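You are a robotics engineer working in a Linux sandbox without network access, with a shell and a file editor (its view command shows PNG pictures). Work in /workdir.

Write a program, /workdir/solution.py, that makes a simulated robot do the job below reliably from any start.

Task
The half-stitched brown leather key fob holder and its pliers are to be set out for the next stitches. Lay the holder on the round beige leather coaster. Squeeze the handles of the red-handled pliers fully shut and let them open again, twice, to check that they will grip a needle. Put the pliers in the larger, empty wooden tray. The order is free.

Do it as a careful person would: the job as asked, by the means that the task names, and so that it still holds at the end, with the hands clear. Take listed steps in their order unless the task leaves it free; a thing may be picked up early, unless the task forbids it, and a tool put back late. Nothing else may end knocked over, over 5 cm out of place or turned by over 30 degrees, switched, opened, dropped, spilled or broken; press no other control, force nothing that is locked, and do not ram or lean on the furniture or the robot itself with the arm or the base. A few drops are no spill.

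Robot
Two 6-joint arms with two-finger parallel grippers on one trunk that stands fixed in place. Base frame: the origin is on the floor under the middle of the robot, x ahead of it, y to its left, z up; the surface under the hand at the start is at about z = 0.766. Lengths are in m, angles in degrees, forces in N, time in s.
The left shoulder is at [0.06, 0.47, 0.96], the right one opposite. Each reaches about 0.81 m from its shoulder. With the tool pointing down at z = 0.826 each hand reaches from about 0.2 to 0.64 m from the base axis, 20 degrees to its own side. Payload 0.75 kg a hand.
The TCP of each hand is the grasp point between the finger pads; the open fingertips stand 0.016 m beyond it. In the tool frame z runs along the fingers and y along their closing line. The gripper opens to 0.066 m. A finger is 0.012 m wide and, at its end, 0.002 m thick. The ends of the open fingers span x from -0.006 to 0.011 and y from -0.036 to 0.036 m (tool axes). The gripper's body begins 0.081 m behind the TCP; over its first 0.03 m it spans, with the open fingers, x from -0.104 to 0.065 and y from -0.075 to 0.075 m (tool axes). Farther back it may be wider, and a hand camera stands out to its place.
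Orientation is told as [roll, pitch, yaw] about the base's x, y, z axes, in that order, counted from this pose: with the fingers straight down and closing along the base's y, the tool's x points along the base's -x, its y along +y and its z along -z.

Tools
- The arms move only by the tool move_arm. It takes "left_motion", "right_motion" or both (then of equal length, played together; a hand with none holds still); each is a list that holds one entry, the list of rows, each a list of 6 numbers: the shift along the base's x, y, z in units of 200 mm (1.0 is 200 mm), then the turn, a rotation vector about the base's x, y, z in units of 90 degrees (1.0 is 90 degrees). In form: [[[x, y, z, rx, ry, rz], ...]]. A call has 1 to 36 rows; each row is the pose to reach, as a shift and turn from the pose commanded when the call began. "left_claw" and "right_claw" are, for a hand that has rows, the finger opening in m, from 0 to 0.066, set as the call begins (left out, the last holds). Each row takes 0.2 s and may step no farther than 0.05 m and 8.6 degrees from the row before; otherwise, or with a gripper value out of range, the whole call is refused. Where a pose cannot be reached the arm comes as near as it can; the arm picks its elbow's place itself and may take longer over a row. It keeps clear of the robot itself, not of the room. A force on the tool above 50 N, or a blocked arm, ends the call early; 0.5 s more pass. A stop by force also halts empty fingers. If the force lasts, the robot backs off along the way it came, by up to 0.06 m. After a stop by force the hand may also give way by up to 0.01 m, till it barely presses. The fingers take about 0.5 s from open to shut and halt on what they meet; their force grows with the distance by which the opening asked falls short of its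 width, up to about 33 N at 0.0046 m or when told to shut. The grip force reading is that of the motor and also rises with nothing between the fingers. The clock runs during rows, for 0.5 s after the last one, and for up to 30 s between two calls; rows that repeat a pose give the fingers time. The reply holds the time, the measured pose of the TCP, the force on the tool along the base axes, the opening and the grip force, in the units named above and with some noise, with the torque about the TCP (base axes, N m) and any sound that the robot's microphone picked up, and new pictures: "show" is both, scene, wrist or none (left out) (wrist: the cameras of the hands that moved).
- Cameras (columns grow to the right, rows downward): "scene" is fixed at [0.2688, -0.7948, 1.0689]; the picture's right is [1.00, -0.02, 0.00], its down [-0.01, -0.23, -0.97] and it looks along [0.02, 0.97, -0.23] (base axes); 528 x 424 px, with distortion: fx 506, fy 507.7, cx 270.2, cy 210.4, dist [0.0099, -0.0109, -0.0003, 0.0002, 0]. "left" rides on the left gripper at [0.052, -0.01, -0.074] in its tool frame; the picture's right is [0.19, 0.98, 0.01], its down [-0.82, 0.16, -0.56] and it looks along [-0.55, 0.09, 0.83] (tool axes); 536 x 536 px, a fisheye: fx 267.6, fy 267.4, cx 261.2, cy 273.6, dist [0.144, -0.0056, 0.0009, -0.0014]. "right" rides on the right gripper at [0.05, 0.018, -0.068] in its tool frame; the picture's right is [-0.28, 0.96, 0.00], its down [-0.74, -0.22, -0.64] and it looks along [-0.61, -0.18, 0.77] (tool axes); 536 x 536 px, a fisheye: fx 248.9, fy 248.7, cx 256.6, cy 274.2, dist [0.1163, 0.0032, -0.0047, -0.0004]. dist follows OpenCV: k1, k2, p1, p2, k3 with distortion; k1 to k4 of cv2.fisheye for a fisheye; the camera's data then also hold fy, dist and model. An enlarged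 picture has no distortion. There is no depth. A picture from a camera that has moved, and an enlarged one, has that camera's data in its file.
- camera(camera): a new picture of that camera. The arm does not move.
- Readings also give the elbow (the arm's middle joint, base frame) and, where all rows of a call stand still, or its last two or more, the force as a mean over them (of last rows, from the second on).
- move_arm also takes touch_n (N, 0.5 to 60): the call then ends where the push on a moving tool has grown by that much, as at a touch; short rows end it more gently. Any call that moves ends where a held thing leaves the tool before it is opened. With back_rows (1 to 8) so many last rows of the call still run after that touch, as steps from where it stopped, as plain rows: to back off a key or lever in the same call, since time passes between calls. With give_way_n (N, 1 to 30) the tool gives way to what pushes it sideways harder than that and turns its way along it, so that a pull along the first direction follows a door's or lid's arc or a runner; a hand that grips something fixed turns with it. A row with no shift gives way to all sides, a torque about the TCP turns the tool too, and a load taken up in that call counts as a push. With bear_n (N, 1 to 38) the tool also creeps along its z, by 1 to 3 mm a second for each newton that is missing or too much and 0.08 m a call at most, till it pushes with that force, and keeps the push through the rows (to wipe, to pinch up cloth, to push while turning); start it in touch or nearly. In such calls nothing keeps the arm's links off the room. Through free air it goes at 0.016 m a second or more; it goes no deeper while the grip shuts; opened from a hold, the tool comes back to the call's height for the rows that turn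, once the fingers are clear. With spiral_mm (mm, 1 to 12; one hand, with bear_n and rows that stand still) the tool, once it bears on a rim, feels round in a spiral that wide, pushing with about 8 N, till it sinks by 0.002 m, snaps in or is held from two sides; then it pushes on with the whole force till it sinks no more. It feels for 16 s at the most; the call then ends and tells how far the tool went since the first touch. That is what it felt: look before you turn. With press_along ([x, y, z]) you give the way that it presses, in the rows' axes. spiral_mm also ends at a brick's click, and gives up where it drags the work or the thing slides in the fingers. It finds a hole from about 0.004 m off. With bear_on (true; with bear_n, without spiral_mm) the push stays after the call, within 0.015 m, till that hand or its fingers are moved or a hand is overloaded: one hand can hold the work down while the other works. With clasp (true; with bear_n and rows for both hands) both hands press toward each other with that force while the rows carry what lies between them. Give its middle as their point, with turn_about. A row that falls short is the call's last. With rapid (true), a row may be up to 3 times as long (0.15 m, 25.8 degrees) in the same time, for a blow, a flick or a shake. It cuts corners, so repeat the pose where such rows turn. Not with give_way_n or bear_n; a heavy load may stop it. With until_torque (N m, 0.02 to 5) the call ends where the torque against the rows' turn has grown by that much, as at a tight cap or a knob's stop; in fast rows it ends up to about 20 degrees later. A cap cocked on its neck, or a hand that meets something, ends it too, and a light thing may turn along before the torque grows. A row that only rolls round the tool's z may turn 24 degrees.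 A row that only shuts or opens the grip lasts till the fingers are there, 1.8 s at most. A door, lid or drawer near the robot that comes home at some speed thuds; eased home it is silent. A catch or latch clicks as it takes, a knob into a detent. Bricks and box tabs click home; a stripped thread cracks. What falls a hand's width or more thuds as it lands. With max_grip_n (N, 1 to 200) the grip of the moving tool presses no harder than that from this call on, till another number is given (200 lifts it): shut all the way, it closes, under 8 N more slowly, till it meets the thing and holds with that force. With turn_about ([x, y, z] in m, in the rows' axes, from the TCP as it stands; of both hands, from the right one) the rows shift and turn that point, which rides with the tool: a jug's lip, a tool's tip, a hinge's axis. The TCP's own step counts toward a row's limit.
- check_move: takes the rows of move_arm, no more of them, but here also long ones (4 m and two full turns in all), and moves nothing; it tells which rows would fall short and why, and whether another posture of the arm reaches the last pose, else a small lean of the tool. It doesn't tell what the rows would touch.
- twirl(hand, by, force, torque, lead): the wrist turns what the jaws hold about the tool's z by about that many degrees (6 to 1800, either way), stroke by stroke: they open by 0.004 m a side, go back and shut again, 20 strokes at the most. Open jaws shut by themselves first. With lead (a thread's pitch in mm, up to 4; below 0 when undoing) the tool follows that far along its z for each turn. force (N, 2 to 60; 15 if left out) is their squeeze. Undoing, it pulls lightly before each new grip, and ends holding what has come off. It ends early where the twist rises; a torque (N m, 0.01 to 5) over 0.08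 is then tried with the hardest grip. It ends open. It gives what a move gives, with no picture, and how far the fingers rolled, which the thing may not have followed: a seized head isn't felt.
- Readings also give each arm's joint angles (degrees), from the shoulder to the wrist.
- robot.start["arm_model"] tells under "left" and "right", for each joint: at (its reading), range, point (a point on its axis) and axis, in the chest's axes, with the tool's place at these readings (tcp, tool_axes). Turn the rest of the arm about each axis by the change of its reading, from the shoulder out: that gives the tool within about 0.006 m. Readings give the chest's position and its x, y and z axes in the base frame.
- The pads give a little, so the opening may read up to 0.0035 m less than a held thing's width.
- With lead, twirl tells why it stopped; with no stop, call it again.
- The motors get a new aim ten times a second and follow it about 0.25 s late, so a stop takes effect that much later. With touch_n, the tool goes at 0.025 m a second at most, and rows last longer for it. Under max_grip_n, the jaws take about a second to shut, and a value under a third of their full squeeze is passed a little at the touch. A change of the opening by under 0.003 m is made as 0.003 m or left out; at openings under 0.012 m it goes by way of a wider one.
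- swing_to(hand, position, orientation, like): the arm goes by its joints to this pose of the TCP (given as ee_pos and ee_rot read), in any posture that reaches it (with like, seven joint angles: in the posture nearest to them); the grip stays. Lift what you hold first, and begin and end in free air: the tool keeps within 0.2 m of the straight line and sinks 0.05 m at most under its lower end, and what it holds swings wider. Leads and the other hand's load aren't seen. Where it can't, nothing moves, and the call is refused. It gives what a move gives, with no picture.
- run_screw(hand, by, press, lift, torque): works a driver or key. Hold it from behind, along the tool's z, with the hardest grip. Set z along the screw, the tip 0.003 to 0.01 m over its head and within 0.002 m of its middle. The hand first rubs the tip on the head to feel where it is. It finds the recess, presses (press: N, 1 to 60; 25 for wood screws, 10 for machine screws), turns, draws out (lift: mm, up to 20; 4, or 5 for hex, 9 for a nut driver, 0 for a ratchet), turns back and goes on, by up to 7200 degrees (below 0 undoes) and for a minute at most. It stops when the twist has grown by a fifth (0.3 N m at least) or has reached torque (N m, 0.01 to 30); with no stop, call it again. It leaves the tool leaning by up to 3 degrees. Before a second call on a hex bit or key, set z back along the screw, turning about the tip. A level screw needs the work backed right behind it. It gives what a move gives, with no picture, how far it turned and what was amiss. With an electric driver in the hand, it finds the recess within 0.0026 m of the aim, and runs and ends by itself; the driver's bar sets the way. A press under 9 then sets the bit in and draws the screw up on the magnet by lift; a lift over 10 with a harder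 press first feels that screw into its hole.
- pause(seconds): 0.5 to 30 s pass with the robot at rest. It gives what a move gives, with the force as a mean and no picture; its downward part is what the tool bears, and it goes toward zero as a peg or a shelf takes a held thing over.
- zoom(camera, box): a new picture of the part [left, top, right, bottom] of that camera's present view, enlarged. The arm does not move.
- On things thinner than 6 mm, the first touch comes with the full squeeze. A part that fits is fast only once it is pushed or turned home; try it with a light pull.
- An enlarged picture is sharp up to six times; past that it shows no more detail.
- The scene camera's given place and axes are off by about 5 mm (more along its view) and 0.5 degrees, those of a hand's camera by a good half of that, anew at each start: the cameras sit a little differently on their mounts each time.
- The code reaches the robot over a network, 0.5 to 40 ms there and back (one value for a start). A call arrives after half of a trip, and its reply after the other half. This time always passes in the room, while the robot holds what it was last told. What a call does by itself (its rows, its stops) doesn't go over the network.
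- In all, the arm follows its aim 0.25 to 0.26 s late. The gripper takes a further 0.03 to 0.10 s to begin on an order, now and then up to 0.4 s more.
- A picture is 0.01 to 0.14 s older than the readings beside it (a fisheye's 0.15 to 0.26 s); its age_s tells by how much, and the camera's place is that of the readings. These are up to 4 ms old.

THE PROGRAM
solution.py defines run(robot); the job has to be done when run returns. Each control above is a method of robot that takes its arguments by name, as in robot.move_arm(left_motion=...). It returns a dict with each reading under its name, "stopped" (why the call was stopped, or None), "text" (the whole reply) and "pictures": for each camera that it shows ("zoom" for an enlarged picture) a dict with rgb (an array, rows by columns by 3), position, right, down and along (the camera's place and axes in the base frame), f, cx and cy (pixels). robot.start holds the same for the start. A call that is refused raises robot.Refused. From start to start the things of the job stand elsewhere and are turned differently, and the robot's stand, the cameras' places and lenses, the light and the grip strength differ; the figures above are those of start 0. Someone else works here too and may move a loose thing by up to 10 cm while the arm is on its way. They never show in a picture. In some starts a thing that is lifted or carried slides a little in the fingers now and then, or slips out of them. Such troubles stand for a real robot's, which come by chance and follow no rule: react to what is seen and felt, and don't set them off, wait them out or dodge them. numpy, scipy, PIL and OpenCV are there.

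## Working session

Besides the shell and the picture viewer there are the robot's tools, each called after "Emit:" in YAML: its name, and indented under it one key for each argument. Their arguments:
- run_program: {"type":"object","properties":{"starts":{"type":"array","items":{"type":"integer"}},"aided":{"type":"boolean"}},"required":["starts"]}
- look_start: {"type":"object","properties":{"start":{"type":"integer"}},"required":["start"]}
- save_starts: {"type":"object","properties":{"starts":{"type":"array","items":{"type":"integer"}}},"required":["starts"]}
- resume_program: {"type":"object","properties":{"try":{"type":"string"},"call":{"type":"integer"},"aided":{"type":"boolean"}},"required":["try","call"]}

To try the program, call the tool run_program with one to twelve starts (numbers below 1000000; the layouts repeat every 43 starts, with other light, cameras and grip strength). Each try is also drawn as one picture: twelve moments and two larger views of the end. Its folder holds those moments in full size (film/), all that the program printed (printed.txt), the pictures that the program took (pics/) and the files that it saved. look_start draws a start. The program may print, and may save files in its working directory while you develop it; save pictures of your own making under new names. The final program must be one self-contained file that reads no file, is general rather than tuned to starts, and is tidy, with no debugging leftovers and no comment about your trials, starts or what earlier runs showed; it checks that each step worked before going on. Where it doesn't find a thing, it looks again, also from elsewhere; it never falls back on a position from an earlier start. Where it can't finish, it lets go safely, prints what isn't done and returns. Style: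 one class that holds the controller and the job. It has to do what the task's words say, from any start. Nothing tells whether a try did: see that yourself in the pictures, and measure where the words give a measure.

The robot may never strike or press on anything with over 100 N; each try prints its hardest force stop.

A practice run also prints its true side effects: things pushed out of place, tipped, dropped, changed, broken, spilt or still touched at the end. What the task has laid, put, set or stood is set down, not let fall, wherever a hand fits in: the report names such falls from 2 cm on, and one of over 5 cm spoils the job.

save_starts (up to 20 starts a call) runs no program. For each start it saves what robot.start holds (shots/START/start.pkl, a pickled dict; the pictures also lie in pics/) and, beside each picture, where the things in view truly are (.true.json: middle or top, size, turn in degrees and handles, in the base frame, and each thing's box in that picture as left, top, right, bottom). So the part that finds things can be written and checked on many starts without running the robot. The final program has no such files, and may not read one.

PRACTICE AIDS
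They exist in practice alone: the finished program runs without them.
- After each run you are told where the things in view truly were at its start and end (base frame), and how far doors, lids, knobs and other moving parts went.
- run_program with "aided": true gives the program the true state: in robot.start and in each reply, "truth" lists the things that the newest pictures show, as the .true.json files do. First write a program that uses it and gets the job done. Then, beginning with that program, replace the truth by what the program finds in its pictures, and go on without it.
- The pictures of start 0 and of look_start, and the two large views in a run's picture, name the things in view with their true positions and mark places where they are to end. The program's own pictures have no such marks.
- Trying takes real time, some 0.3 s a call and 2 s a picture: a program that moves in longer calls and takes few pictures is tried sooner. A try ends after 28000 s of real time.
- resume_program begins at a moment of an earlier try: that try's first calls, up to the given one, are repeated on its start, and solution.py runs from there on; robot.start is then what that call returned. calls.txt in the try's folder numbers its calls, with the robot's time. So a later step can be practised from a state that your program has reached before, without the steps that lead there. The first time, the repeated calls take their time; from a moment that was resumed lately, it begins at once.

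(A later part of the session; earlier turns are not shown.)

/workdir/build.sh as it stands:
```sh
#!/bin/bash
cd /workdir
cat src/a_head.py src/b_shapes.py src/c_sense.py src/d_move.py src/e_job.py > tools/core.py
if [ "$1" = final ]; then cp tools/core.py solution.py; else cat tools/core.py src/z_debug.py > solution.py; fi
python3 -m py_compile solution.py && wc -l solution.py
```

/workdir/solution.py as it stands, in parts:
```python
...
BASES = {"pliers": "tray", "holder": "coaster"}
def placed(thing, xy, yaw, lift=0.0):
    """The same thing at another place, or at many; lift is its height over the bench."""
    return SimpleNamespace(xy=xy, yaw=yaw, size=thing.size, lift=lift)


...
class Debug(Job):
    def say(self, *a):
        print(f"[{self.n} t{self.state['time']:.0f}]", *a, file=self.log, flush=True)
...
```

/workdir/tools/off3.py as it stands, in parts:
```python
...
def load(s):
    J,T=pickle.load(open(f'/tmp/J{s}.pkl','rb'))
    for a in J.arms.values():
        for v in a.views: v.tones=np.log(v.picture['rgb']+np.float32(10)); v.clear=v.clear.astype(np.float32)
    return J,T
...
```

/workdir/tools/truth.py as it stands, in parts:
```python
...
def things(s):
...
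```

Emit:
run_program:
  starts: [44,88,51,58,19,49]
  aided: true

```text
start 44: the program ran to its end; ended at 297 s after 147 calls; force stops 0; side effects: none; picture: runs/020_start44/film.png
truly, at the start (base frame, m): leather key fob holder middle [0.724, 0.216, 0.867], turned -146.0 degrees; leather coaster blank middle [0.496, 0.415, 0.857], turned -78.0 degrees; pliers handle middle [0.362, 0.174, 0.86], turned to 11.0 degrees (shut 11.0, open 0.0); needle-nose pliers middle [0.373, 0.2, 0.86], turned 137.0 degrees; finished work tray middle [0.487, -0.095, 0.869], turned -66.0 degrees; lid middle [0.574, -0.364, 1.014], turned -58.0 degrees; thread burner button middle [0.683, -0.019, 0.874], slid to -0.0 (shut 0.0, open 0.002)
truly, at the end (base frame, m): leather key fob holder middle [0.496, 0.415, 0.871], turned 177.0 degrees; leather coaster blank middle [0.496, 0.415, 0.857], turned -78.0 degrees; pliers handle middle [0.454, -0.103, 0.867], turned to 11.0 degrees (shut 11.0, open 0.0); needle-nose pliers middle [0.471, -0.081, 0.866], turned 122.0 degrees; finished work tray middle [0.489, -0.095, 0.869], turned -66.0 degrees; car key fob lock button middle [0.479, 0.409, 0.876], slid to -0.0 (shut 0.0, open 0.001); car key fob unlock button middle [0.479, 0.423, 0.876], slid to -0.0 (shut 0.0, open 0.001); car key fob middle [0.499, 0.415, 0.868], turned 179.0 degrees; lid middle [0.574, -0.364, 1.014], turned -58.0 degrees; lid middle [0.468, 0.642, 0.991], turned 104.0 degrees; thread tail middle [0.506, 0.359, 0.858]; edge gum bottle middle [0.574, -0.364, 0.937], turned -58.0 degrees; saddle tan dye bottle middle [0.468, 0.642, 0.925], turned 104.0 degrees; spare harness needle middle [0.61, 0.3, 0.855], turned -151.0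 degrees; waxed thread middle [0.596, 0.218, 0.858]
truly, parts that move: pliers handle turns from 11 (shut) to 0 (open) degrees: 11 at the start, -0 to 11 on the way, 11 at the end; thread burner button slides from 0 (shut) to 2 (open) mm: -0 at the start, -0 to -0 on the way, -0 at the end; clamp screw turns from 0 (shut) to 720 (open) degrees: 0 at the start, 0 to 0 on the way, 0 at the end; car key fob unlock button slides from 0 (shut) to 1 (open) mm: -0 at the start, -0 to -0 on the way, -0 at the end; clamp jaw slides from 0 (shut) to 9 (open) mm: 0 at the start, 0 to 0 on the way, 0 at the end; burnisher spindle turns from 0 (shut) to 360 (open) degrees: 0 at the start, 0 to 0 on the way, 0 at the end; car key fob lock button slides from 0 (shut) to 1 (open) mm: -0 at the start, -0 to -0 on the way, -0 at the end
calls 147 cpu 59

start 88: the program ran to its end; ended at 353 s after 181 calls; force stops 0; side effects: none; picture: runs/020_start88/film.png
truly, at the start (base frame, m): leather key fob holder middle [0.635, 0.1, 0.794], turned -141.0 degrees; leather coaster blank middle [0.362, 0.249, 0.785], turned -20.0 degrees; pliers handle middle [0.355, 0.149, 0.788], turned to 11.0 degrees (shut 11.0, open 0.0); needle-nose pliers middle [0.354, 0.124, 0.787], turned -22.0 degrees; finished work tray middle [0.401, -0.279, 0.795], turned -40.0 degrees; clamp screw middle [0.567, 0.386, 0.865], turned to 0.0 degrees (shut 0.0, open 720.0); clamp jaw middle [0.559, 0.461, 0.867], slid to 0.0 (shut 0.0, open 0.008); opened needle packet middle [0.566, 0.311, 0.784], its own corners [[0.526, 0.337, 0.783], [0.544, 0.269, 0.783], [0.606, 0.285, 0.783], [0.588, 0.353, 0.783]], 100% lying open; bone folder middle [0.613, 0.241, 0.786], turned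 -18.0 degrees; waxed thread middle [0.572, 0.004, 0.785]; thread burner middle [0.589, -0.111, 0.791], turned -12.0 degrees; thread burner button middle [0.601, -0.113, 0.8], slid to -0.0 (shut 0.0, open 0.002); leather offcut middle [0.635, 0.388, 0.784], turned -56.0 degrees
truly, at the end (base frame, m): leather key fob holder middle [0.361, 0.249, 0.798], turned 178.0 degrees; leather coaster blank middle [0.362, 0.249, 0.785], turned -20.0 degrees; pliers handle middle [0.413, -0.251, 0.793], turned to 11.0 degrees (shut 11.0, open 0.0); needle-nose pliers middle [0.415, -0.276, 0.793], turned -14.0 degrees; finished work tray middle [0.406, -0.271, 0.795], turned -42.0 degrees; car key fob unlock button middle [0.346, 0.256, 0.802], slid to -0.0 (shut 0.0, open 0.001); car key fob lock button middle [0.345, 0.243, 0.802], slid to -0.0 (shut 0.0, open 0.001); car key fob middle [0.363, 0.249, 0.795], turned 178.0 degrees; lid middle [0.559, -0.471, 0.902], turned -153.0 degrees; clamp jaw middle [0.559, 0.461, 0.867], slid to 0.0 (shut 0.0, open 0.008); clamp screw middle [0.567, 0.386, 0.865], turned to 0.0 degrees (shut 0.0, open 720.0); saddle tan dye bottle middle [0.559, -0.471, 0.845], turned -153.0 degrees; leather offcut middle [0.531, 0.56, 0.784], turned 34.0 degrees; opened needle packet middle [0.566, 0.311, 0.784], its own corners [[0.526, 0.337, 0.783], [0.544, 0.269, 0.783], [0.606, 0.285, 0.783], [0.588, 0.353, 0.783]], 100% lying open; leather offcut middle [0.635, 0.388, 0.784], turned -56.0 degrees; bone folder middle [0.613, 0.241, 0.786], turned -18.0 degrees
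truly, parts that move: pliers handle turns from 11 (shut) to 0 (open) degrees: 11 at the start, -0 to 11 on the way, 11 at the end; clamp screw turns from 0 (shut) to 720 (open) degrees: 0 at the start, 0 to 0 on the way, 0 at the end; clamp jaw slides from 0 (shut) to 8 (open) mm: 0 at the start, 0 to 0 on the way, 0 at the end; thread burner button slides from 0 (shut) to 2 (open) mm: -0 at the start, -0 to -0 on the way, -0 at the end; car key fob lock button slides from 0 (shut) to 1 (open) mm: -0 at the start, -0 to -0 on the way, -0 at the end; car key fob unlock button slides from 0 (shut) to 1 (open) mm: -0 at the start, -0 to -0 on the way, -0 at the end
calls 181 cpu 68

start 51: the program ran to its end; ended at 288 s after 151 calls; force stops 0; side effects: none; picture: runs/020_start51/film.png
truly, at the start (base frame, m): leather key fob holder middle [0.63, 0.094, 0.856], turned -144.0 degrees; leather coaster blank middle [0.388, 0.256, 0.846], turned -138.0 degrees; pliers handle middle [0.391, -0.02, 0.849], turned to 11.0 degrees (shut 11.0, open 0.0); needle-nose pliers middle [0.391, -0.047, 0.849], turned -19.0 degrees; finished work tray middle [0.415, -0.222, 0.856], turned -175.0 degrees; thread burner middle [0.551, -0.201, 0.853], turned -84.0 degrees; punching pad middle [0.62, 0.783, 0.878], turned -89.0 degrees; leather offcut middle [0.578, 0.603, 0.846], turned 33.0 degrees; clamp jaw middle [0.571, 0.491, 0.935], slid to 0.0 (shut 0.0, open 0.008); granite slab middle [0.62, 0.783, 0.859], turned -86.0 degrees; waxed thread middle [0.577, 0.019, 0.844]; spare harness needle middle [0.486, 0.182, 0.845], turned -128.0 degrees; leather offcut middle [0.646, 0.61, 0.846], turned -17.0 degrees; spare harness needle middle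 [0.559, 0.129, 0.845], turned -129.0 degrees; lid middle [0.621, -0.354, 0.976], turned -162.0 degrees; clamp screw middle [0.576, 0.409, 0.933], turned to 0.0 degrees (shut 0.0, open 720.0)
truly, at the end (base frame, m): leather key fob holder middle [0.387, 0.254, 0.86], turned 173.0 degrees; leather coaster blank middle [0.388, 0.256, 0.846], turned -138.0 degrees; pliers handle middle [0.409, -0.211, 0.855], turned to 11.0 degrees (shut 11.0, open 0.0); needle-nose pliers middle [0.422, -0.235, 0.855], turned 9.0 degrees; finished work tray middle [0.416, -0.226, 0.856], turned -175.0 degrees; car key fob unlock button middle [0.372, 0.265, 0.864], slid to -0.0 (shut 0.0, open 0.001); car key fob lock button middle [0.37, 0.25, 0.864], slid to -0.0 (shut 0.0, open 0.001); car key fob middle [0.39, 0.255, 0.857], turned 173.0 degrees; thread tail middle [0.385, 0.2, 0.848]; clamp jaw middle [0.571, 0.491, 0.935], slid to 0.0 (shut 0.0, open 0.008); lid middle [0.621, -0.354, 0.976], turned -162.0 degrees; opened needle packet middle [0.569, 0.327, 0.845], its own corners [[0.528, 0.358, 0.844], [0.542, 0.283, 0.844], [0.61, 0.296, 0.844], [0.596, 0.371, 0.844]], 100% lying open; spare harness needle middle [0.486, 0.182, 0.845], turned -128.0 degrees; saddle tan dye bottle middle [0.621, -0.354, 0.913], turned -162.0 degrees; leather offcut middle [0.578, 0.603, 0.846], turned 33.0 degrees; thread burner middle [0.551, -0.201, 0.853], turned -84.0 degrees
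truly, parts that move: pliers handle turns from 11 (shut) to 0 (open) degrees: 11 at the start, -0 to 11 on the way, 11 at the end; clamp jaw slides from 0 (shut) to 8 (open) mm: 0 at the start, 0 to 0 on the way, 0 at the end; clamp screw turns from 0 (shut) to 720 (open) degrees: 0 at the start, 0 to 0 on the way, 0 at the end; thread burner button slides from 0 (shut) to 2 (open) mm: -0 at the start, -0 to -0 on the way, -0 at the end; car key fob unlock button slides from 0 (shut) to 1 (open) mm: -0 at the start, -0 to -0 on the way, -0 at the end; car key fob lock button slides from 0 (shut) to 1 (open) mm: -0 at the start, -0 to -0 on the way, -0 at the end
calls 151 cpu 59

start 58: the program ran to its end; ended at 306 s after 154 calls; force stops 0; side effects: none; picture: runs/020_start58/film.png
truly, at the start (base frame, m): leather key fob holder middle [0.625, 0.082, 0.869], turned -145.0 degrees; leather coaster blank middle [0.309, 0.268, 0.858], turned 21.0 degrees; pliers handle middle [0.359, 0.171, 0.861], turned to 11.0 degrees (shut 11.0, open 0.0); needle-nose pliers middle [0.383, 0.157, 0.861], turned 42.0 degrees; finished work tray middle [0.33, -0.249, 0.869], turned 131.0 degrees; spare harness needle middle [0.519, 0.209, 0.857], turned -81.0 degrees; clamp screw middle [0.577, 0.402, 0.947], turned to 0.0 degrees (shut 0.0, open 720.0); spare harness needle middle [0.531, 0.14, 0.857], turned -124.0 degrees; spare harness needle middle [0.562, 0.175, 0.857], turned -77.0 degrees; opened needle packet middle [0.569, 0.319, 0.857], its own corners [[0.527, 0.351, 0.856], [0.54, 0.276, 0.856], [0.61, 0.287, 0.856], [0.597, 0.363, 0.856]], 100% lying open; bone folder middle [0.614, 0.238, 0.859], turned -22.0 degrees; waxed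 thread middle [0.589, 0.005, 0.858]; thread burner middle [0.598, -0.198, 0.865], turned -122.0 degrees; lid middle [0.584, -0.36, 0.995], turned -95.0 degrees; leather offcut middle [0.691, 0.393, 0.858], turned -35.0 degrees; glue spatula middle [0.727, 0.257, 0.859], turned -53.0 degrees
truly, at the end (base frame, m): leather key fob holder middle [0.305, 0.269, 0.873], turned 161.0 degrees; leather coaster blank middle [0.312, 0.267, 0.858], turned 20.0 degrees; pliers handle middle [0.345, -0.221, 0.867], turned to 11.0 degrees (shut 11.0, open 0.0); needle-nose pliers middle [0.341, -0.248, 0.867], turned -28.0 degrees; finished work tray middle [0.33, -0.249, 0.869], turned 131.0 degrees; lid middle [0.452, -0.5, 0.975], turned 126.0 degrees; car key fob unlock button middle [0.291, 0.282, 0.877], slid to -0.0 (shut 0.0, open 0.001); car key fob lock button middle [0.286, 0.269, 0.877], slid to -0.0 (shut 0.0, open 0.001); car key fob middle [0.307, 0.269, 0.87], turned 160.0 degrees; black dye bottle middle [0.452, -0.5, 0.918], turned 126.0 degrees; thread tail middle [0.307, 0.213, 0.86]; lid middle [0.584, -0.36, 0.995], turned -95.0 degrees; clamp screw middle [0.577, 0.402, 0.947], turned to 0.0 degrees (shut 0.0, open 720.0); clamp jaw middle [0.574, 0.485, 0.948], slid to 0.0 (shut 0.0, open 0.009); edge gum bottle middle [0.584, -0.36, 0.928], turned -95.0 degrees; opened needle packet middle [0.569, 0.319, 0.857], its own corners [[0.527, 0.351, 0.856], [0.54, 0.276, 0.856], [0.61, 0.287, 0.856], [0.597, 0.363, 0.856]], 100% lying open
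truly, parts that move: pliers handle turns from 11 (shut) to 0 (open) degrees: 11 at the start, -0 to 11 on the way, 11 at the end; clamp screw turns from 0 (shut) to 720 (open) degrees: 0 at the start, 0 to 0 on the way, 0 at the end; clamp jaw slides from 0 (shut) to 9 (open) mm: 0 at the start, 0 to 0 on the way, 0 at the end; car key fob unlock button slides from 0 (shut) to 1 (open) mm: -0 at the start, -0 to -0 on the way, -0 at the end; car key fob lock button slides from 0 (shut) to 1 (open) mm: -0 at the start, -0 to -0 on the way, -0 at the end; thread burner button slides from 0 (shut) to 2 (open) mm: -0 at the start, -0 to -0 on the way, -0 at the end
calls 154 cpu 57

start 19: the program ran to its end; ended at 374 s after 194 calls; force stops 0; side effects: none; picture: runs/020_start19/film.png
truly, at the start (base frame, m): leather key fob holder middle [0.615, 0.073, 0.783], turned -142.0 degrees; leather coaster blank middle [0.347, 0.217, 0.774], turned -65.0 degrees; pliers handle middle [0.404, 0.12, 0.777], turned to 11.0 degrees (shut 11.0, open 0.0); needle-nose pliers middle [0.411, 0.096, 0.776], turned -4.0 degrees; finished work tray middle [0.411, -0.188, 0.784], turned 95.0 degrees; clamp screw middle [0.554, 0.361, 0.854], turned to 0.0 degrees (shut 0.0, open 720.0); spare harness needle middle [0.496, 0.182, 0.772], turned -128.0 degrees; spare harness needle middle [0.502, 0.156, 0.772], turned -93.0 degrees; opened needle packet middle [0.551, 0.286, 0.773], its own corners [[0.512, 0.312, 0.772], [0.528, 0.244, 0.772], [0.59, 0.259, 0.772], [0.574, 0.327, 0.772]], 100% lying open; bone folder middle [0.596, 0.215, 0.775], turned -19.0 degrees; clamp jaw middle [0.547, 0.436, 0.856], slid to 0.0 (shut 0.0, open 0.008); car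 key fob unlock button middle [0.599, 0.069, 0.787], slid to -0.0 (shut 0.0, open 0.001); glue spatula middle [0.664, 0.241, 0.775], turned -46.0 degrees; car key fob lock button middle [0.607, 0.059, 0.787], slid to -0.0 (shut 0.0, open 0.001); car key fob middle [0.617, 0.075, 0.781], turned -142.0 degrees; leather offcut middle [0.686, 0.315, 0.773], turned -22.0 degrees
truly, at the end (base frame, m): leather key fob holder middle [0.347, 0.221, 0.787], turned 124.0 degrees; leather coaster blank middle [0.349, 0.217, 0.774], turned -65.0 degrees; pliers handle middle [0.398, -0.191, 0.783], turned to 11.0 degrees (shut 11.0, open 0.0); needle-nose pliers middle [0.422, -0.182, 0.782], turned 90.0 degrees; finished work tray middle [0.417, -0.185, 0.784], turned 95.0 degrees; lid middle [0.518, -0.45, 0.881], turned 5.0 degrees; car key fob unlock button middle [0.345, 0.237, 0.791], slid to -0.0 (shut 0.0, open 0.001); car key fob lock button middle [0.334, 0.229, 0.791], slid to -0.0 (shut 0.0, open 0.001); car key fob middle [0.349, 0.218, 0.785], turned 123.0 degrees; dark brown dye bottle middle [0.518, -0.45, 0.828], turned 5.0 degrees; clamp jaw middle [0.547, 0.436, 0.856], slid to 0.0 (shut 0.0, open 0.008); clamp screw middle [0.554, 0.361, 0.854], turned to 0.0 degrees (shut 0.0, open 720.0); lid middle [0.599, -0.339, 0.881], turned -10.0 degrees; saddle tan dye bottle middle [0.599, -0.339, 0.828], turned -10.0 degrees; opened needle packet middle [0.551, 0.286, 0.773], its own corners [[0.512, 0.312, 0.772], [0.528, 0.244, 0.772], [0.59, 0.259, 0.772], [0.574, 0.327, 0.772]], 100% lying open; leather offcut middle [0.59, 0.507, 0.773], turned -8.0 degrees
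truly, parts that move: pliers handle turns from 11 (shut) to 0 (open) degrees: 11 at the start, -0 to 11 on the way, 11 at the end; clamp screw turns from 0 (shut) to 720 (open) degrees: 0 at the start, 0 to 0 on the way, 0 at the end; clamp jaw slides from 0 (shut) to 8 (open) mm: 0 at the start, 0 to 0 on the way, 0 at the end; car key fob unlock button slides from 0 (shut) to 1 (open) mm: -0 at the start, -0 to -0 on the way, -0 at the end; car key fob lock button slides from 0 (shut) to 1 (open) mm: -0 at the start, -0 to -0 on the way, -0 at the end; thread burner button slides from 0 (shut) to 2 (open) mm: -0 at the start, -0 to -0 on the way, -0 at the end
Trouble: slip
Trouble: slip
calls 194 cpu 69

start 49: the program ran to its end; ended at 254 s after 121 calls; force stops 0; side effects: none; picture: runs/020_start49/film.png
truly, at the start (base frame, m): leather key fob holder middle [0.589, 0.015, 0.855], turned -148.0 degrees; leather coaster blank middle [0.413, 0.21, 0.844], turned -139.0 degrees; pliers handle middle [0.344, -0.019, 0.848], turned to 11.0 degrees (shut 11.0, open 0.0); needle-nose pliers middle [0.344, 0.008, 0.847], turned 162.0 degrees; finished work tray middle [0.307, -0.23, 0.856], turned 173.0 degrees; waxed thread middle [0.536, -0.109, 0.844]; spare harness needle middle [0.458, 0.11, 0.843], turned -126.0 degrees; thread burner middle [0.524, -0.293, 0.851], turned -63.0 degrees; harness needle middle [0.575, -0.119, 0.843], turned 28.0 degrees; thread burner button middle [0.53, -0.305, 0.861], slid to -0.0 (shut 0.0, open 0.002); thread tail middle [0.59, -0.027, 0.843]; lid middle [0.535, -0.422, 1.0], turned 154.0 degrees; edge gum bottle middle [0.535, -0.422, 0.924], turned 154.0 degrees; clamp screw middle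 [0.556, 0.331, 0.932], turned to 0.0 degrees (shut 0.0, open 720.0); opened needle packet middle [0.544, 0.251, 0.843], its own corners [[0.506, 0.284, 0.843], [0.515, 0.209, 0.843], [0.583, 0.217, 0.843], [0.574, 0.292, 0.843]], 100% lying open; harness needle middle [0.659, -0.096, 0.843], turned -172.0 degrees
truly, at the end (base frame, m): leather key fob holder middle [0.41, 0.207, 0.859], turned -120.0 degrees; leather coaster blank middle [0.413, 0.21, 0.844], turned -139.0 degrees; pliers handle middle [0.312, -0.25, 0.854], turned to 11.0 degrees (shut 11.0, open 0.0); needle-nose pliers middle [0.305, -0.224, 0.854], turned 177.0 degrees; finished work tray middle [0.311, -0.235, 0.856], turned 173.0 degrees; lid middle [0.535, -0.422, 1.0], turned 154.0 degrees; clamp jaw middle [0.558, 0.413, 0.933], slid to 0.0 (shut 0.0, open 0.008); edge gum bottle middle [0.535, -0.422, 0.924], turned 154.0 degrees; clamp screw middle [0.556, 0.331, 0.932], turned to 0.0 degrees (shut 0.0, open 720.0); car key fob unlock button middle [0.396, 0.195, 0.863], slid to -0.0 (shut 0.0, open 0.001); car key fob middle [0.412, 0.209, 0.856], turned -119.0 degrees; car key fob lock button middle [0.409, 0.188, 0.863], slid to -0.0 (shut 0.0, open 0.001); leather offcut middle [0.522, 0.514, 0.844], turned 64.0 degrees; thread burner middle [0.524, -0.293, 0.851], turned -63.0 degrees; thread tail middle [0.439, 0.171, 0.846]; opened needle packet middle [0.544, 0.251, 0.843], its own corners [[0.506, 0.284, 0.843], [0.515, 0.209, 0.843], [0.583, 0.217, 0.843], [0.574, 0.292, 0.843]], 100% lying open
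truly, parts that move: pliers handle turns from 11 (shut) to 0 (open) degrees: 11 at the start, -0 to 11 on the way, 11 at the end; thread burner button slides from 0 (shut) to 2 (open) mm: -0 at the start, -0 to -0 on the way, -0 at the end; clamp screw turns from 0 (shut) to 720 (open) degrees: 0 at the start, 0 to 0 on the way, 0 at the end; clamp jaw slides from 0 (shut) to 8 (open) mm: 0 at the start, 0 to 0 on the way, 0 at the end; car key fob unlock button slides from 0 (shut) to 1 (open) mm: -0 at the start, -0 to -0 on the way, -0 at the end; car key fob lock button slides from 0 (shut) to 1 (open) mm: -0 at the start, -0 to -0 on the way, -0 at the end
calls 121 cpu 55
```

```bash
cd /workdir && python3 tools/held.py $(cd runs; ls -d 020*) 2>&1 | grep -v "^$\|\[-60\." | cut -c1-260; grep -h "MISS.* 1 xy\|TROUBLE" runs/020*/log.txt | cut -c1-150
```

```text
== 020_start19
[45 t113] pliers right [-40. -18.  16.   0.  35.   0.] -> 7.0 25.4  z2.4: [0,0,0,0] [-21,8,1,2]..
[97 t209] holder left [ -6.   4.   0. -18.  40. -10.] -> 49.9 12.0  z8.6: [1,0,0,0] [-2,-9,-1,2]...
[123 t255] holder left [-10.  -0.   0.   0.  35.   0.] -> 56.0 10.3  z5.0: [0,0,0,0] [126 t261] STOP row 14/24 slip
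[127 t263] holder left [-10.  -0.   0.   0.  35.   0.] -> 0.0 20.3  z30.0:
[147 t295] holder left [-12.  -0.   0.   0.  10.   0.] -> 56.7 9.9  z0.8: [149 t298] STOP row 5/5 slip
[150 t299] holder left [-12.  -0.   0.   0.  10.   0.] -> 0.0 20.0  z21.7:
[168 t328] holder left [-11.  -0.   0.  -3.  15.   0.] -> 56.2 12.1  z2.3: [0,0,0,0] [-4,-3,-1,1]..
== 020_start44
[47 t116] pliers left [-40.  18. 164.   0.  40.   0.] -> 8.0 22.8  z4.2: [1,0,0,0]. [3,-6,-1,2]. [2,-7,-1,0]
[99 t214] holder left [ -7.   4.   0.  -9.  45. -10.] -> 55.2 10.4  z9.3: [0,0,0,2] [-2,1,-1,2]..
[126 t258] holder left [-11.  -0.   0.   0.  15.   0.] -> 63.2 10.2  z2.0: [0,1,0,2]. [7,2,0,2]..
== 020_start49
[52 t129] pliers right [-40. -18. 196.   0.  10.   0.] -> 7.5 33.1  z1.1: [0,0,0,0] [-7,6,0,1]..
[100 t210] holder right [-8.  1.  0.  0. 50. -3.] -> 60.9 9.6  z6.8: [0,0,0,0]. [0,3,2,1]..
== 020_start51
[47 t114] pliers right [-40. -18.  16.   0.  -5.   0.] -> 7.6 33.3  z1.1: [0,0,0,1] [-3,8,0,1]..
[99 t200] holder left [ -7.   4.   0.  -9.  45. -10.] -> 54.1 9.7  z10.9: [0,0,0,0] [-1,-7,0,1]..
[125 t244] holder left [-12.  -0.   0.   0.   0.   0.] -> 61.4 10.2  z1.0: [0,0,1,1]. [0,-3,0,1].
== 020_start58
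[48 t114] pliers right [-40. -18.  16.   0.  35.   0.] -> 7.5 33.2  z6.3: [1,0,0,1]. [19,-15,-3,9]. [19,-15,1,0]
[100 t206] holder left [ -7.   4.   0.  -9.  45. -10.] -> 54.1 10.0  z12.3: [0,0,0,2] [-3,-8,-1,3] [-2,-7,-1,1].
[127 t254] holder left [-10.  -0.   0.   0.  35.   0.] -> 62.2 9.6  z2.9: [-1,0,-1,0] [1,2,-3,5]. [-1,2,0,0]
== 020_start88
[49 t124] pliers left [-40.  18. -16.   0.   0.   0.] -> 6.9 27.0  z0.2: [0,0,1,0] [20,6,0,1]..
[76 t173] pliers right [-40. -18.  16.   0.  20.   0.] -> 7.3 27.3  z1.7: [-1,0,0,0] [-1,-9,-1,0]..
[129 t265] holder left [ -6.   4.   0. -15.  40. -10.] -> 48.8 9.9  z11.6: [0,-1,0,0] [0,-4,-1,1]..
[155 t307] holder left [-12.  -0.   0.   0.   0.   0.] -> 56.8 10.8  z0.8: [0,0,1,1] [0,-2,0,1]..
[126 t261] TROUBLE the left hand was stopped: stopped in row 14 (left hand): the held thing left the tool; th
[149 t298] TROUBLE the left hand was stopped: stopped in row 5 (left hand): the held thing left the tool; the
```

```bash
cd /workdir && python3 tools/held.py 010_start19 2>&1 | grep -v "^$\|\[-60\." | cut -c1-200; for d in runs/00[89]* runs/010*; do echo -n "$(basename $d):$(grep -c 'STOP.*left the tool' $d/log.txt)/$(grep -c ' route ' $d/log.txt) "; done; echo; awk -F'[][ ]' '($2>=122 && $2<=131) || ($2>=145 && $2<=153)' runs/020_start19/log.txt | sed 's/needle \[[^]]*\] y[-0-9.]* t[0-9]*//; s/joint.*//' | grep -v " cal " | cut -c1-210
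```

```text
== 010_start19
[45 t113] pliers right [-40. -18.  16.   0.  35.   0.] -> 7.0 26.7  z3.7: [47 t116] STOP row 8/8 slip
[48 t118] pliers right [-40. -18.  16.   0.  35.   0.] -> 0.0 20.3  z42.6:
[67 t153] pliers right [-40. -18.  16.   0.  20.   0.] -> 6.8 26.2  z0.9: [69 t155] STOP row 7/8 slip
[70 t157] pliers right [-40. -18.  16.   0.  20.   0.] -> 0.0 20.2  z43.6:
[89 t191] pliers right [-55.  21.  -8.   0.  35.   0.] -> 7.4 26.3  z1.2: [91 t194] STOP row 8/8 slip
[92 t195] pliers right [-55.  21.  -8.   0.  35.   0.] -> 0.0 17.9  z52.3:
[116 t237] pliers right [-40. -18.  16.   0.  -5.   0.] -> 7.2 25.9  z-0.1: [0,-1,0,0] [-21,6,-1,2]..
[167 t333] holder left [  2.   0.   0. -24.  40.  -6.] -> 55.1 12.8  z8.0: [1,0,0,0] [1,0,1,2]. [0,0,1,0]
[190 t373] holder left [ 2.  0.  0.  0. 35.  0.] -> 54.2 25.6  z5.6: [0,1,0,1].......
008_start1:1/3 008_start11:1/3 008_start14:0/3 008_start7:1/3 009_start0:3/6 009_start2:0/4 009_start4:0/2 009_start5:0/3 009_start6:0/3 009_start8:0/3 010_start12:0/2 010_start13:0/2 010_start15:0/3 010_start16:0/6 010_start17:2/4 010_start18:0/2 010_start19:3/6 010_start9:0/2 
[122 t253] touch 1.0
[123 t255] grip left 0.0 -> 56.0 10.3 tip [632.7  85.7   5. ]
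[123 t255]   TRUE shut  leathe [642.  94. 783.] y164.0 t0 
[124 t255] route [60. 15.] False
[125 t257]   TRUE held  leathe [642.  93. 800.] y164.0 t0 
[125 t257]   move left [632.7  85.7  21.9] err [-0.  -1.4  0.1] [-0.   0.2 -0.2] F [2.6, -3.0, -8.9] open 56.0 str 574.6
[126 t261] STOP the left hand was stopped: stopped in row 14 (left hand): the held thing left the tool; the commanded pose is now the measured one 24 F [4.3, -3.7, 2.3] open 17.3 tip [435.6 122.5 802.7]
[126 t261] TROUBLE the left hand was stopped: stopped in row 14 (left hand): the held thing left the tool; th
[127 t263]   TRUE held  leathe [491.  88. 783.] y146.0 t0 
[127 t263] grip left 0.0 -> 0.0 20.3 tip [435.8 123.7  30. ]
[127 t263]   TRUE shut  leathe [491.  88. 783.] y146.0 t0 
[129 t265] grip left 66.0 -> 66.1 0.0 tip [436.5 123.7  30.3]
[130 t267]   move left [436.5 123.7  50. ] err [-0.6 -0.8 -1.7] [ 0.5  0.5 -0.2] F [-0.8, 2.5, -8.5] open 66.1 str 391.6
[131 t268]   move left [435.8 122.9 110. ] err [-0.8 -2.  -0.4] [-0.4  0.1 -0.3] F [-1.2, -0.1, -9.8] open 66.1 str 402.2
[131 t268] plan holder left [-12.  -0.   0.   0.   0.   0.] 0.51 on_coaster xy [344.7 211.5] yaw -60.5 size 1.024 lift 0.0
[145 t292]   move left [478.3  87.6  -3.1] err [2.3 0.1 4. ] [-0.3 -0.6  0.2] F [10.3, -8.4, 11.3] open 66.1 str 532.7
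[146 t293] touch -0.0
[147 t295] grip left 0.0 -> 56.7 9.9 tip [482.5  89.9   0.8]
[147 t295]   TRUE shut  leathe [494.  91. 783.] y142.0 t0 
[148 t295] route [0. 0.] False
[149 t298] STOP the left hand was stopped: stopped in row 5 (left hand): the held thing left the tool; the commanded pose is now the measured one 5 F [9.3, -8.8, 1.3] open 29.5 tip [481.   84.9 794. ]
[149 t298] TROUBLE the left hand was stopped: stopped in row 5 (left hand): the held thing left the tool; the
[150 t299]   TRUE held  leathe [494.  86. 783.] y142.0 t0 
[150 t299] grip left 0.0 -> 0.0 20.0 tip [481.5  85.5  21.7]
[150 t299]   TRUE shut  leathe [494.  86. 783.] y142.0 t0 
[152 t301] grip left 66.0 -> 66.1 0.0 tip [480.6  85.6  21.6]
[153 t303]   move left [480.6  85.6  50. ] err [-0.1 -0.2 -1. ] [0.3 0.2 0.1] F [-1.0, 1.1, -8.1] open 66.1 str 539.4
```

```bash
cd /workdir && cat > src/y_shift.py <<'EOF'
Base = Debug
class Debug(Base):
    faked = ()
    def straddle(self, name, ways, hand):
        if name not in self.faked:
            self.faked += (name,)
            k = int(abs(self.robot.start["left_ee_pos"][0]) * 1e4) % 3
            d = (0.03, 0.055, 0.09)[k]
            for key, v in ((name, [0.3, -0.95] if name == "pliers" else [-0.7, -0.7]), (BASES[name], [0.3, 0.95] if name == "pliers" else [-0.2, -0.98])):
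                for a in self.arms.values():
                    t = a.things[key]; n = placed(t, t.xy + d * np.array(v), t.yaw + 3 * d, t.lift); n.witness = t.witness; a.things[key] = n
            self.say("FAKE", name, d)
        return super().straddle(name, ways, hand)
EOF
./build.sh && cat src/y_shift.py >> solution.py; python3 - <<'EOF'
import pickle
print({s:int(abs(pickle.load(open(f'shots/{s}/start.pkl','rb'))['left_ee_pos'][0])*1e4)%3 for s in range(20)})
EOF
```

```text
1307 solution.py
{0: 1, 1: 2, 2: 0, 3: 2, 4: 2, 5: 0, 6: 2, 7: 1, 8: 2, 9: 1, 10: 0, 11: 1, 12: 2, 13: 0, 14: 1, 15: 1, 16: 1, 17: 0, 18: 1, 19: 1}
```

Emit:
run_program:
  starts: [10,18,12]
  aided: true

```text
start 10: the program ran to its end; ended at 351 s after 182 calls; force stops 0; side effects: none; picture: runs/021_start10/film.png
truly, at the start (base frame, m): leather key fob holder middle [0.646, -0.112, 0.879], turned -146.0 degrees; leather coaster blank middle [0.405, 0.064, 0.868], turned 31.0 degrees; pliers handle middle [0.384, -0.107, 0.871], turned to 11.0 degrees (shut 11.0, open 0.0); needle-nose pliers middle [0.358, -0.116, 0.871], turned -91.0 degrees; finished work tray middle [0.423, -0.384, 0.878], turned -87.0 degrees; clamp screw middle [0.6, 0.21, 0.957], turned to 0.0 degrees (shut 0.0, open 720.0); opened needle packet middle [0.591, 0.128, 0.867], its own corners [[0.55, 0.16, 0.866], [0.562, 0.084, 0.866], [0.632, 0.095, 0.866], [0.62, 0.171, 0.866]], 100% lying open; spare harness needle middle [0.589, -0.05, 0.867], turned -132.0 degrees; bone folder middle [0.636, 0.046, 0.869], turned -23.0 degrees; clamp jaw middle [0.598, 0.294, 0.959], slid to 0.0 (shut 0.0, open 0.009); lid middle [0.609, -0.531, 1.023], turned 69.0 degrees; thread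 burner middle [0.633, -0.349, 0.875], turned -35.0 degrees; lid middle [0.382, -0.673, 1.001], turned -91.0 degrees; waxed thread middle [0.628, -0.227, 0.87]; thread burner button middle [0.644, -0.357, 0.885], slid to -0.0 (shut 0.0, open 0.002)
truly, at the end (base frame, m): leather key fob holder middle [0.406, 0.066, 0.883], turned -177.0 degrees; leather coaster blank middle [0.406, 0.065, 0.868], turned 31.0 degrees; pliers handle middle [0.442, -0.375, 0.877], turned to 11.0 degrees (shut 11.0, open 0.0); needle-nose pliers middle [0.418, -0.388, 0.877], turned -81.0 degrees; finished work tray middle [0.433, -0.385, 0.878], turned -87.0 degrees; lid middle [0.382, -0.673, 1.001], turned -91.0 degrees; black dye bottle middle [0.382, -0.673, 0.936], turned -91.0 degrees; lid middle [0.609, -0.531, 1.023], turned 69.0 degrees; clamp jaw middle [0.598, 0.294, 0.959], slid to 0.0 (shut 0.0, open 0.009); edge gum bottle middle [0.609, -0.531, 0.947], turned 69.0 degrees; clamp screw middle [0.6, 0.21, 0.957], turned to 0.0 degrees (shut 0.0, open 720.0); thread burner middle [0.633, -0.349, 0.875], turned -35.0 degrees; car key fob unlock button middle [0.388, 0.072, 0.887], slid to -0.0 (shut 0.0, open 0.001); thread burner button middle [0.644, -0.357, 0.885], slid to -0.0 (shut 0.0, open 0.002); leather offcut middle [0.64, 0.404, 0.868], turned 12.0 degrees; car key fob lock button middle [0.389, 0.057, 0.887], slid to -0.0 (shut 0.0, open 0.001)
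truly, parts that move: pliers handle turns from 11 (shut) to 0 (open) degrees: 11 at the start, -0 to 11 on the way, 11 at the end; clamp screw turns from 0 (shut) to 720 (open) degrees: 0 at the start, 0 to 0 on the way, 0 at the end; clamp jaw slides from 0 (shut) to 9 (open) mm: 0 at the start, 0 to 0 on the way, 0 at the end; thread burner button slides from 0 (shut) to 2 (open) mm: -0 at the start, -0 to -0 on the way, -0 at the end; car key fob lock button slides from 0 (shut) to 1 (open) mm: -0 at the start, -0 to -0 on the way, -0 at the end; car key fob unlock button slides from 0 (shut) to 1 (open) mm: -0 at the start, -0 to -0 on the way, -0 at the end
Trouble: the tray is no longer where it was
calls 182 cpu 62

start 18: the program ran to its end; ended at 363 s after 185 calls; force stops 0; side effects: none; picture: runs/021_start18/film.png
truly, at the start (base frame, m): leather key fob holder middle [0.566, -0.058, 0.8], turned -148.0 degrees; leather coaster blank middle [0.343, 0.128, 0.791], turned -173.0 degrees; pliers handle middle [0.355, -0.075, 0.794], turned to 11.0 degrees (shut 11.0, open 0.0); needle-nose pliers middle [0.341, -0.053, 0.793], turned -167.0 degrees; finished work tray middle [0.297, -0.253, 0.801], turned 99.0 degrees; thread burner middle [0.467, -0.323, 0.797], turned -38.0 degrees; waxed thread middle [0.502, -0.16, 0.79]; thread burner button middle [0.477, -0.331, 0.806], slid to -0.0 (shut 0.0, open 0.002); car key fob lock button middle [0.556, -0.071, 0.804], slid to -0.0 (shut 0.0, open 0.001); spare harness needle middle [0.467, 0.016, 0.789], turned -44.0 degrees; thread spool middle [0.562, -0.412, 0.81], turned -64.0 degrees; broken needle point middle [0.441, 0.084, 0.789], turned -90.0 degrees; spare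 harness needle middle [0.517, 0.035, 0.789], turned -143.0 degrees; spare harness needle middle [0.514, 0.042, 0.789], turned -145.0 degrees; ballpoint pen middle [0.668, -0.151, 0.793], turned 160.0 degrees; pencil middle [0.652, -0.296, 0.793], turned -178.0 degrees
truly, at the end (base frame, m): leather key fob holder middle [0.344, 0.127, 0.804], turned -171.0 degrees; leather coaster blank middle [0.345, 0.124, 0.791], turned -171.0 degrees; pliers handle middle [0.299, -0.251, 0.799], turned to 11.0 degrees (shut 11.0, open 0.0); needle-nose pliers middle [0.274, -0.257, 0.799], turned -95.0 degrees; finished work tray middle [0.303, -0.253, 0.801], turned 99.0 degrees; lid middle [0.276, -0.631, 0.909], turned 109.0 degrees; black dye bottle middle [0.276, -0.631, 0.851], turned 109.0 degrees; thread burner middle [0.467, -0.323, 0.797], turned -38.0 degrees; thread burner button middle [0.477, -0.331, 0.806], slid to -0.0 (shut 0.0, open 0.002); clamp jaw middle [0.539, 0.313, 0.873], slid to 0.0 (shut 0.0, open 0.008); thread spool middle [0.562, -0.412, 0.81], turned -64.0 degrees; clamp screw middle [0.537, 0.237, 0.872], turned to 0.0 degrees (shut 0.0, open 720.0); car key fob unlock button middle [0.327, 0.131, 0.808], slid to -0.0 (shut 0.0, open 0.001); car key fob middle [0.346, 0.127, 0.801], turned -171.0 degrees; car key fob lock button middle [0.329, 0.118, 0.808], slid to -0.0 (shut 0.0, open 0.001); leather wallet back middle [0.533, -0.59, 0.792], turned -87.0 degrees
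truly, parts that move: pliers handle turns from 11 (shut) to 0 (open) degrees: 11 at the start, -0 to 11 on the way, 11 at the end; thread burner button slides from 0 (shut) to 2 (open) mm: -0 at the start, -0 to -0 on the way, -0 at the end; car key fob lock button slides from 0 (shut) to 1 (open) mm: -0 at the start, -0 to -0 on the way, -0 at the end; clamp jaw slides from 0 (shut) to 8 (open) mm: 0 at the start, 0 to 0 on the way, 0 at the end; clamp screw turns from 0 (shut) to 720 (open) degrees: 0 at the start, 0 to 0 on the way, 0 at the end; car key fob unlock button slides from 0 (shut) to 1 (open) mm: -0 at the start, -0 to -0 on the way, -0 at the end
Trouble: the tray is no longer where it was
calls 185 cpu 61

start 12: the program ran to its end; ended at 406 s after 216 calls; force stops 0; side effects: none; picture: runs/021_start12/film.png
truly, at the start (base frame, m): leather key fob holder middle [0.584, -0.064, 0.858], turned -148.0 degrees; leather coaster blank middle [0.419, 0.07, 0.847], turned -99.0 degrees; pliers handle middle [0.275, -0.085, 0.851], turned to 11.0 degrees (shut 11.0, open 0.0); needle-nose pliers middle [0.275, -0.113, 0.85], turned -20.0 degrees; finished work tray middle [0.354, -0.294, 0.859], turned -91.0 degrees; thread burner middle [0.514, -0.38, 0.855], turned -87.0 degrees; punching pad middle [0.617, 0.626, 0.879], turned -93.0 degrees; thread burner button middle [0.515, -0.394, 0.864], slid to -0.0 (shut 0.0, open 0.002); granite slab middle [0.617, 0.626, 0.86], turned -90.0 degrees; waxed thread middle [0.58, -0.109, 0.85]; leather offcut middle [0.513, 0.43, 0.847], turned 45.0 degrees; lid middle [0.403, -0.544, 0.99], turned 5.0 degrees; edge gum bottle middle [0.403, -0.544, 0.92], turned 5.0 degrees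; thread spool middle [0.591, -0.438, 0.868], turned -52.0 degrees; pencil middle [0.652, -0.322, 0.85], turned 175.0 degrees; clamp jaw middle [0.55, 0.337, 0.937], slid to 0.0 (shut 0.0, open 0.008)
truly, at the end (base frame, m): leather key fob holder middle [0.42, 0.071, 0.862], turned -150.0 degrees; leather coaster blank middle [0.421, 0.072, 0.847], turned -99.0 degrees; pliers handle middle [0.339, -0.291, 0.857], turned to 11.0 degrees (shut 11.0, open 0.0); needle-nose pliers middle [0.364, -0.281, 0.857], turned 93.0 degrees; finished work tray middle [0.359, -0.292, 0.859], turned -91.0 degrees; lid middle [0.403, -0.544, 0.99], turned 5.0 degrees; edge gum bottle middle [0.403, -0.544, 0.92], turned 5.0 degrees; clamp jaw middle [0.55, 0.337, 0.937], slid to 0.0 (shut 0.0, open 0.008); leather offcut middle [0.513, 0.43, 0.847], turned 45.0 degrees; thread burner button middle [0.515, -0.394, 0.864], slid to -0.0 (shut 0.0, open 0.002); thread burner middle [0.514, -0.38, 0.855], turned -87.0 degrees; clamp screw middle [0.549, 0.255, 0.935], turned to 0.0 degrees (shut 0.0, open 720.0); thread spool middle [0.591, -0.438, 0.868], turned -52.0 degrees; car key fob unlock button middle [0.402, 0.07, 0.866], slid to -0.0 (shut 0.0, open 0.001); leather offcut middle [0.633, 0.452, 0.847], turned -21.0 degrees; opened needle packet middle [0.538, 0.174, 0.846], its own corners [[0.498, 0.207, 0.846], [0.508, 0.132, 0.846], [0.577, 0.14, 0.846], [0.568, 0.216, 0.846]], 100% lying open
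truly, parts that move: pliers handle turns from 11 (shut) to 0 (open) degrees: 11 at the start, -0 to 11 on the way, 11 at the end; thread burner button slides from 0 (shut) to 2 (open) mm: -0 at the start, -0 to -0 on the way, -0 at the end; clamp jaw slides from 0 (shut) to 8 (open) mm: 0 at the start, 0 to 0 on the way, 0 at the end; clamp screw turns from 0 (shut) to 720 (open) degrees: 0 at the start, 0 to 0 on the way, 0 at the end; car key fob unlock button slides from 0 (shut) to 1 (open) mm: -0 at the start, -0 to -0 on the way, -0 at the end; car key fob lock button slides from 0 (shut) to 1 (open) mm: -0 at the start, -0 to -0 on the way, -0 at the end
Trouble: the tray is no longer where it was
Trouble: the fingers were halted 5 mm too high at the holder
Trouble: slip
calls 216 cpu 71
```

```bash
cd /workdir && ./build.sh; for d in runs/021*; do echo == $d; grep -h "FAKE\|MISS.* 1 xy\|TROUBLE\|check\|see.* 1 xy\|touch" $d/log.txt | cut -c1-125; done
```

```text
1307 solution.py
== runs/021_start10
[33 t89] FAKE pliers 0.03
[36 t96] see pliers right 1 xy [ 360.7 -143.3] yaw -96.3 size 1.098 lift 0.0 score 0.89/0.89 seen 0.82 [0.83, 0.55, 0.38]
[44 t108] touch -0.3
[49 t117] check tray right 1 xy [ 425.4 -354.6] yaw 96.3 size 1.033 lift 0.0 score 0.25/0.37 seen 0.46 []
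[49 t117] TROUBLE the tray is no longer where it was
[55 t128] touch -0.3
[62 t141] see tray right 1 xy [ 417.4 -378.4] yaw 93.2 size 0.968 lift 0.0 score 0.90/0.90 seen 0.87 [0.6, 0.54, 0.46]
[75 t163] touch -0.4
[80 t172] check tray right 1 xy [ 420.6 -379.9] yaw 94.1 size 0.928 lift 0.0 score 0.48/0.91 seen 0.37 []
[83 t177] touch -0.2
[90 t190] see tray right 1 xy [ 426.3 -382.2] yaw 93.1 size 0.956 lift 0.0 score 0.91/0.91 seen 0.80 [0.64, 0.53, 0.52]
[100 t209] touch -0.2
[113 t227] FAKE holder 0.03
[116 t233] see holder right 1 xy [ 641.5 -106.5] yaw 34.5 size 1.097 lift 0.0 score 0.81/0.81 seen 1.00 [0.42, 0.24, 0.0]
[124 t245] touch -1.3
[132 t260] touch -0.0
[140 t273] see coaster right 1 xy [399.7  67.3] yaw 1.3 size 1.087 lift 0.0 score 0.66/0.96 seen 0.48 [0.36, 0.33, 0.26]
[145 t285] see coaster left 1 xy [407.2  69.5] yaw 0.3 size 1.088 lift 0.0 score 0.87/0.94 seen 0.64 [0.36, 0.3, 0.29]
[155 t303] touch -0.4
[162 t313] touch 0.1
== runs/021_start12
[33 t90] FAKE pliers 0.09
[36 t95] see pliers right 1 xy [ 317.8 -121. ] yaw -26.6 size 1.082 lift 0.0 score 0.72/0.80 seen 0.63 [0.44, 0.39, 0.37]
[46 t112] touch 0.4
[52 t126] check tray right 1 xy [ 396. -212.] yaw 102.3 size 1.084 lift 0.0 score 0.04/0.11 seen 0.26 []
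[52 t126] TROUBLE the tray is no longer where it was
[59 t142] touch 4.1
[66 t155] see tray right 1 xy [ 360.6 -296.9] yaw 88.3 size 1.069 lift 0.0 score 0.87/0.87 seen 0.91 [0.56, 0.5, 0.48]
[77 t175] touch 0.5
[83 t189] check tray right 1 xy [ 361.  -294.8] yaw 88.3 size 1.066 lift 0.0 score 0.39/0.91 seen 0.30 []
[86 t194] touch 0.4
[103 t224] touch 0.7
[116 t243] FAKE holder 0.09
[119 t248] see holder right 1 xy [597.  -70.8] yaw 31.7 size 1.092 lift 0.0 score 0.80/0.80 seen 1.00 [0.44, 0.23, 0.0]
[130 t266] touch 0.8
[137 t277] touch -1.7
[145 t290] see coaster right 1 xy [433.3  63. ] yaw 2.0 size 1.076 lift 0.0 score 0.76/0.95 seen 0.56 [0.32, 0.27, 0.23]
[157 t309] touch 5.2
[157 t309] TROUBLE the fingers were halted 5 mm too high at the holder
[174 t336] touch 0.2
[177 t340] TROUBLE the right hand was stopped: stopped in row 5 (right hand): the held thing left the tool; t
[195 t367] touch -0.0
[202 t377] touch 0.3
== runs/021_start18
[35 t94] FAKE pliers 0.055
[38 t99] see pliers right 1 xy [319.1 -71.5] yaw -173.1 size 1.008 lift 0.0 score 0.85/0.85 seen 1.00 [0.5, 0.45, 0.45]
[46 t113] touch 0.9
[52 t126] check tray right 1 xy [ 315.3 -200.9] yaw 105.6 size 0.981 lift 0.0 score 0.09/0.22 seen 0.27 []
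[52 t126] TROUBLE the tray is no longer where it was
[59 t142] touch 0.9
[66 t154] see tray right 1 xy [ 295.4 -257.3] yaw 98.4 size 0.922 lift 0.0 score 0.89/0.89 seen 1.00 [0.57, 0.56, 0.47]
[77 t174] touch 0.4
[82 t184] check tray right 1 xy [ 294.8 -258.6] yaw 98.6 size 0.913 lift 0.0 score 0.58/0.90 seen 0.45 []
[85 t189] touch 0.6
[102 t216] touch 0.8
[115 t234] FAKE holder 0.055
[118 t240] see holder right 1 xy [568.2 -65.5] yaw 31.0 size 1.003 lift 0.0 score 0.82/0.82 seen 1.00 [0.42, 0.25, 0.0]
[125 t252] touch 0.3
[133 t268] touch 1.1
[141 t281] see coaster right 1 xy [348.1 122.1] yaw 2.0 size 0.996 lift 0.0 score 0.96/0.96 seen 0.74 [0.34, 0.27, 0.24]
[146 t293] see coaster left 1 xy [336.7 114.4] yaw -0.4 size 1.005 lift 0.0 score 0.98/0.98 seen 0.73 [0.39, 0.2, 0.19]
[149 t300] see holder left 1 xy [323.8  59.1] yaw 29.9 size 1.013 lift 3.5 score 0.77/0.77 seen 1.00 [0.39, 0.34, 0.0]
[158 t313] touch 4.0
[165 t323] touch 2.6
```

```bash
cd /workdir && show() { awk -F'[][ ]' "\$2>=$2 && \$2<=$3" runs/$1/log.txt | sed 's/needle \[[^]]*\] y[-0-9.]* t[0-9]*//; s/joint.*//' | grep -v " cal " | cut -c1-150; }; show 021_start18 153 161; echo; show 021_start12 152 157;  show 021_start12 170 175; grep -h "check tray" runs/00[89]*/log.txt runs/0[12][09]*/log.txt | sed 's/.*score [0-9.-]*\/\([0-9.-]*\) seen \([0-9.]*\).*/\1@\2/' | sort -n | tr '\n' ' '
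```

```text
[153 t306] same holder left 1 xy [323.6  59.1] yaw 30.1 size 1.003 lift 3.5 score 0.81/0.81 seen 1.00 []
[154 t308]   move left [313.   52.9  13.4] err [-1.9  0.7 -2.3] [-0.1  0.   0.2] F [2.2, -3.9, 5.8] open 66.1 str 490.7
[155 t309]   move left [313.   52.9  13.4] err [-2.3  0.6 -3.3] [0.1 0.1 0.2] F [-11.4, 16.2, 2.4] open 66.1 str 491.2
[156 t310]   move left [313.   52.9  13.4] err [-0.5  1.1 -3.7] [-0.  -0.1 -0.1] F [-2.8, 3.6, -6.5] open 66.1 str 490.9
[157 t312]   move left [313.   52.9  -3.6] err [ 1.5 -0.7  8. ] [-0.7 -0.4  0.3] F [-7.9, 10.4, 16.2] open 66.1 str 490.3
[158 t313] touch 4.0
[159 t315] grip left 0.0 -> 57.4 8.8 tip [315.9  50.1   5.9]
[159 t315]   TRUE shut  leathe [335.  69. 804.] y-151.0 t5 
[160 t315] route [15.  0.] False
[161 t317]   TRUE held  leathe [336.  68. 822.] y-151.0 t4 
[161 t317]   move left [315.9  50.1  19.4] err [ 0.7 -1.6  4.8] [-0.7 -0.5 -0.1] F [-1.3, 1.8, -9.6] open 57.4 str 492.8

[152 t302] same holder right 1 xy [410.9 -26.1] yaw 30.1 size 1.067 lift 3.8 score 0.82/0.82 seen 1.00 []
[153 t304]   move right [401.1 -31.8  37.1] err [ 1.2 -1.9 -1.2] [-0.2  0.1 -0. ] F [2.6, 2.4, 7.3] open 65.9 str 487.7
[154 t304] same holder right 1 xy [410.5 -26.5] yaw 30.1 size 1.063 lift 3.8 score 0.78/0.78 seen 1.00 []
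[155 t306]   move right [400.7 -32.2  15.1] err [-1.2  0.6  0.4] [-0.1  0.2 -0. ] F [1.8, 2.6, 6.0] open 65.9 str 483.3
[156 t308]   move right [400.7 -32.2  -1.9] err [0.4 2.  9.2] [ 1.  -0.7  0.4] F [-0.8, 1.4, 13.6] open 65.9 str 478.3
[157 t309] touch 5.2
[157 t309] TROUBLE the fingers were halted 5 mm too high at the holder
[170 t330]   move right [402.3 -31.1  37.1] err [-0.5 -0.3 -1.6] [0.  0.1 0. ] F [3.0, 2.1, 6.4] open 65.9 str 487.7
[171 t331] same holder right 1 xy [411.6 -25.6] yaw 31.2 size 1.064 lift 3.8 score 0.78/0.78 seen 1.00 []
[172 t333]   move right [402.  -31.4  15.1] err [-0.9 -0.6  0.1] [-0.1 -0.   0.3] F [3.2, 2.0, 6.5] open 65.9 str 482.6
[173 t335]   move right [402.  -31.4  -1.9] err [ 1.4 -0.4  4.2] [ 0.3 -0.3 -0.2] F [0.6, 4.3, 16.5] open 65.9 str 479.9
[174 t336] touch 0.2
[175 t337] grip right 0.0 -> 62.3 9.6 tip [403.3 -31.6   3.5]
[175 t337]   TRUE shut  leathe [402. -18. 859.] y-148.0 t0 
0.51@0.53 0.67@0.46 0.81@0.18 0.84@0.30 0.84@0.31 0.84@0.48 0.85@0.25 0.86@0.30 0.86@0.31 0.86@0.40 0.86@0.42 0.86@0.44 0.87@0.45 0.87@0.51 0.88@0.38 0.88@0.53 0.89@0.21 0.89@0.21 0.89@0.38 0.89@0.56 0.90@0.21 0.90@0.23 0.90@0.27 0.90@0.28 0.90@0.36 0.92@0.29 0.92@0.42 0.92@0.45 0.93@0.40 0.95@0.45 
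```

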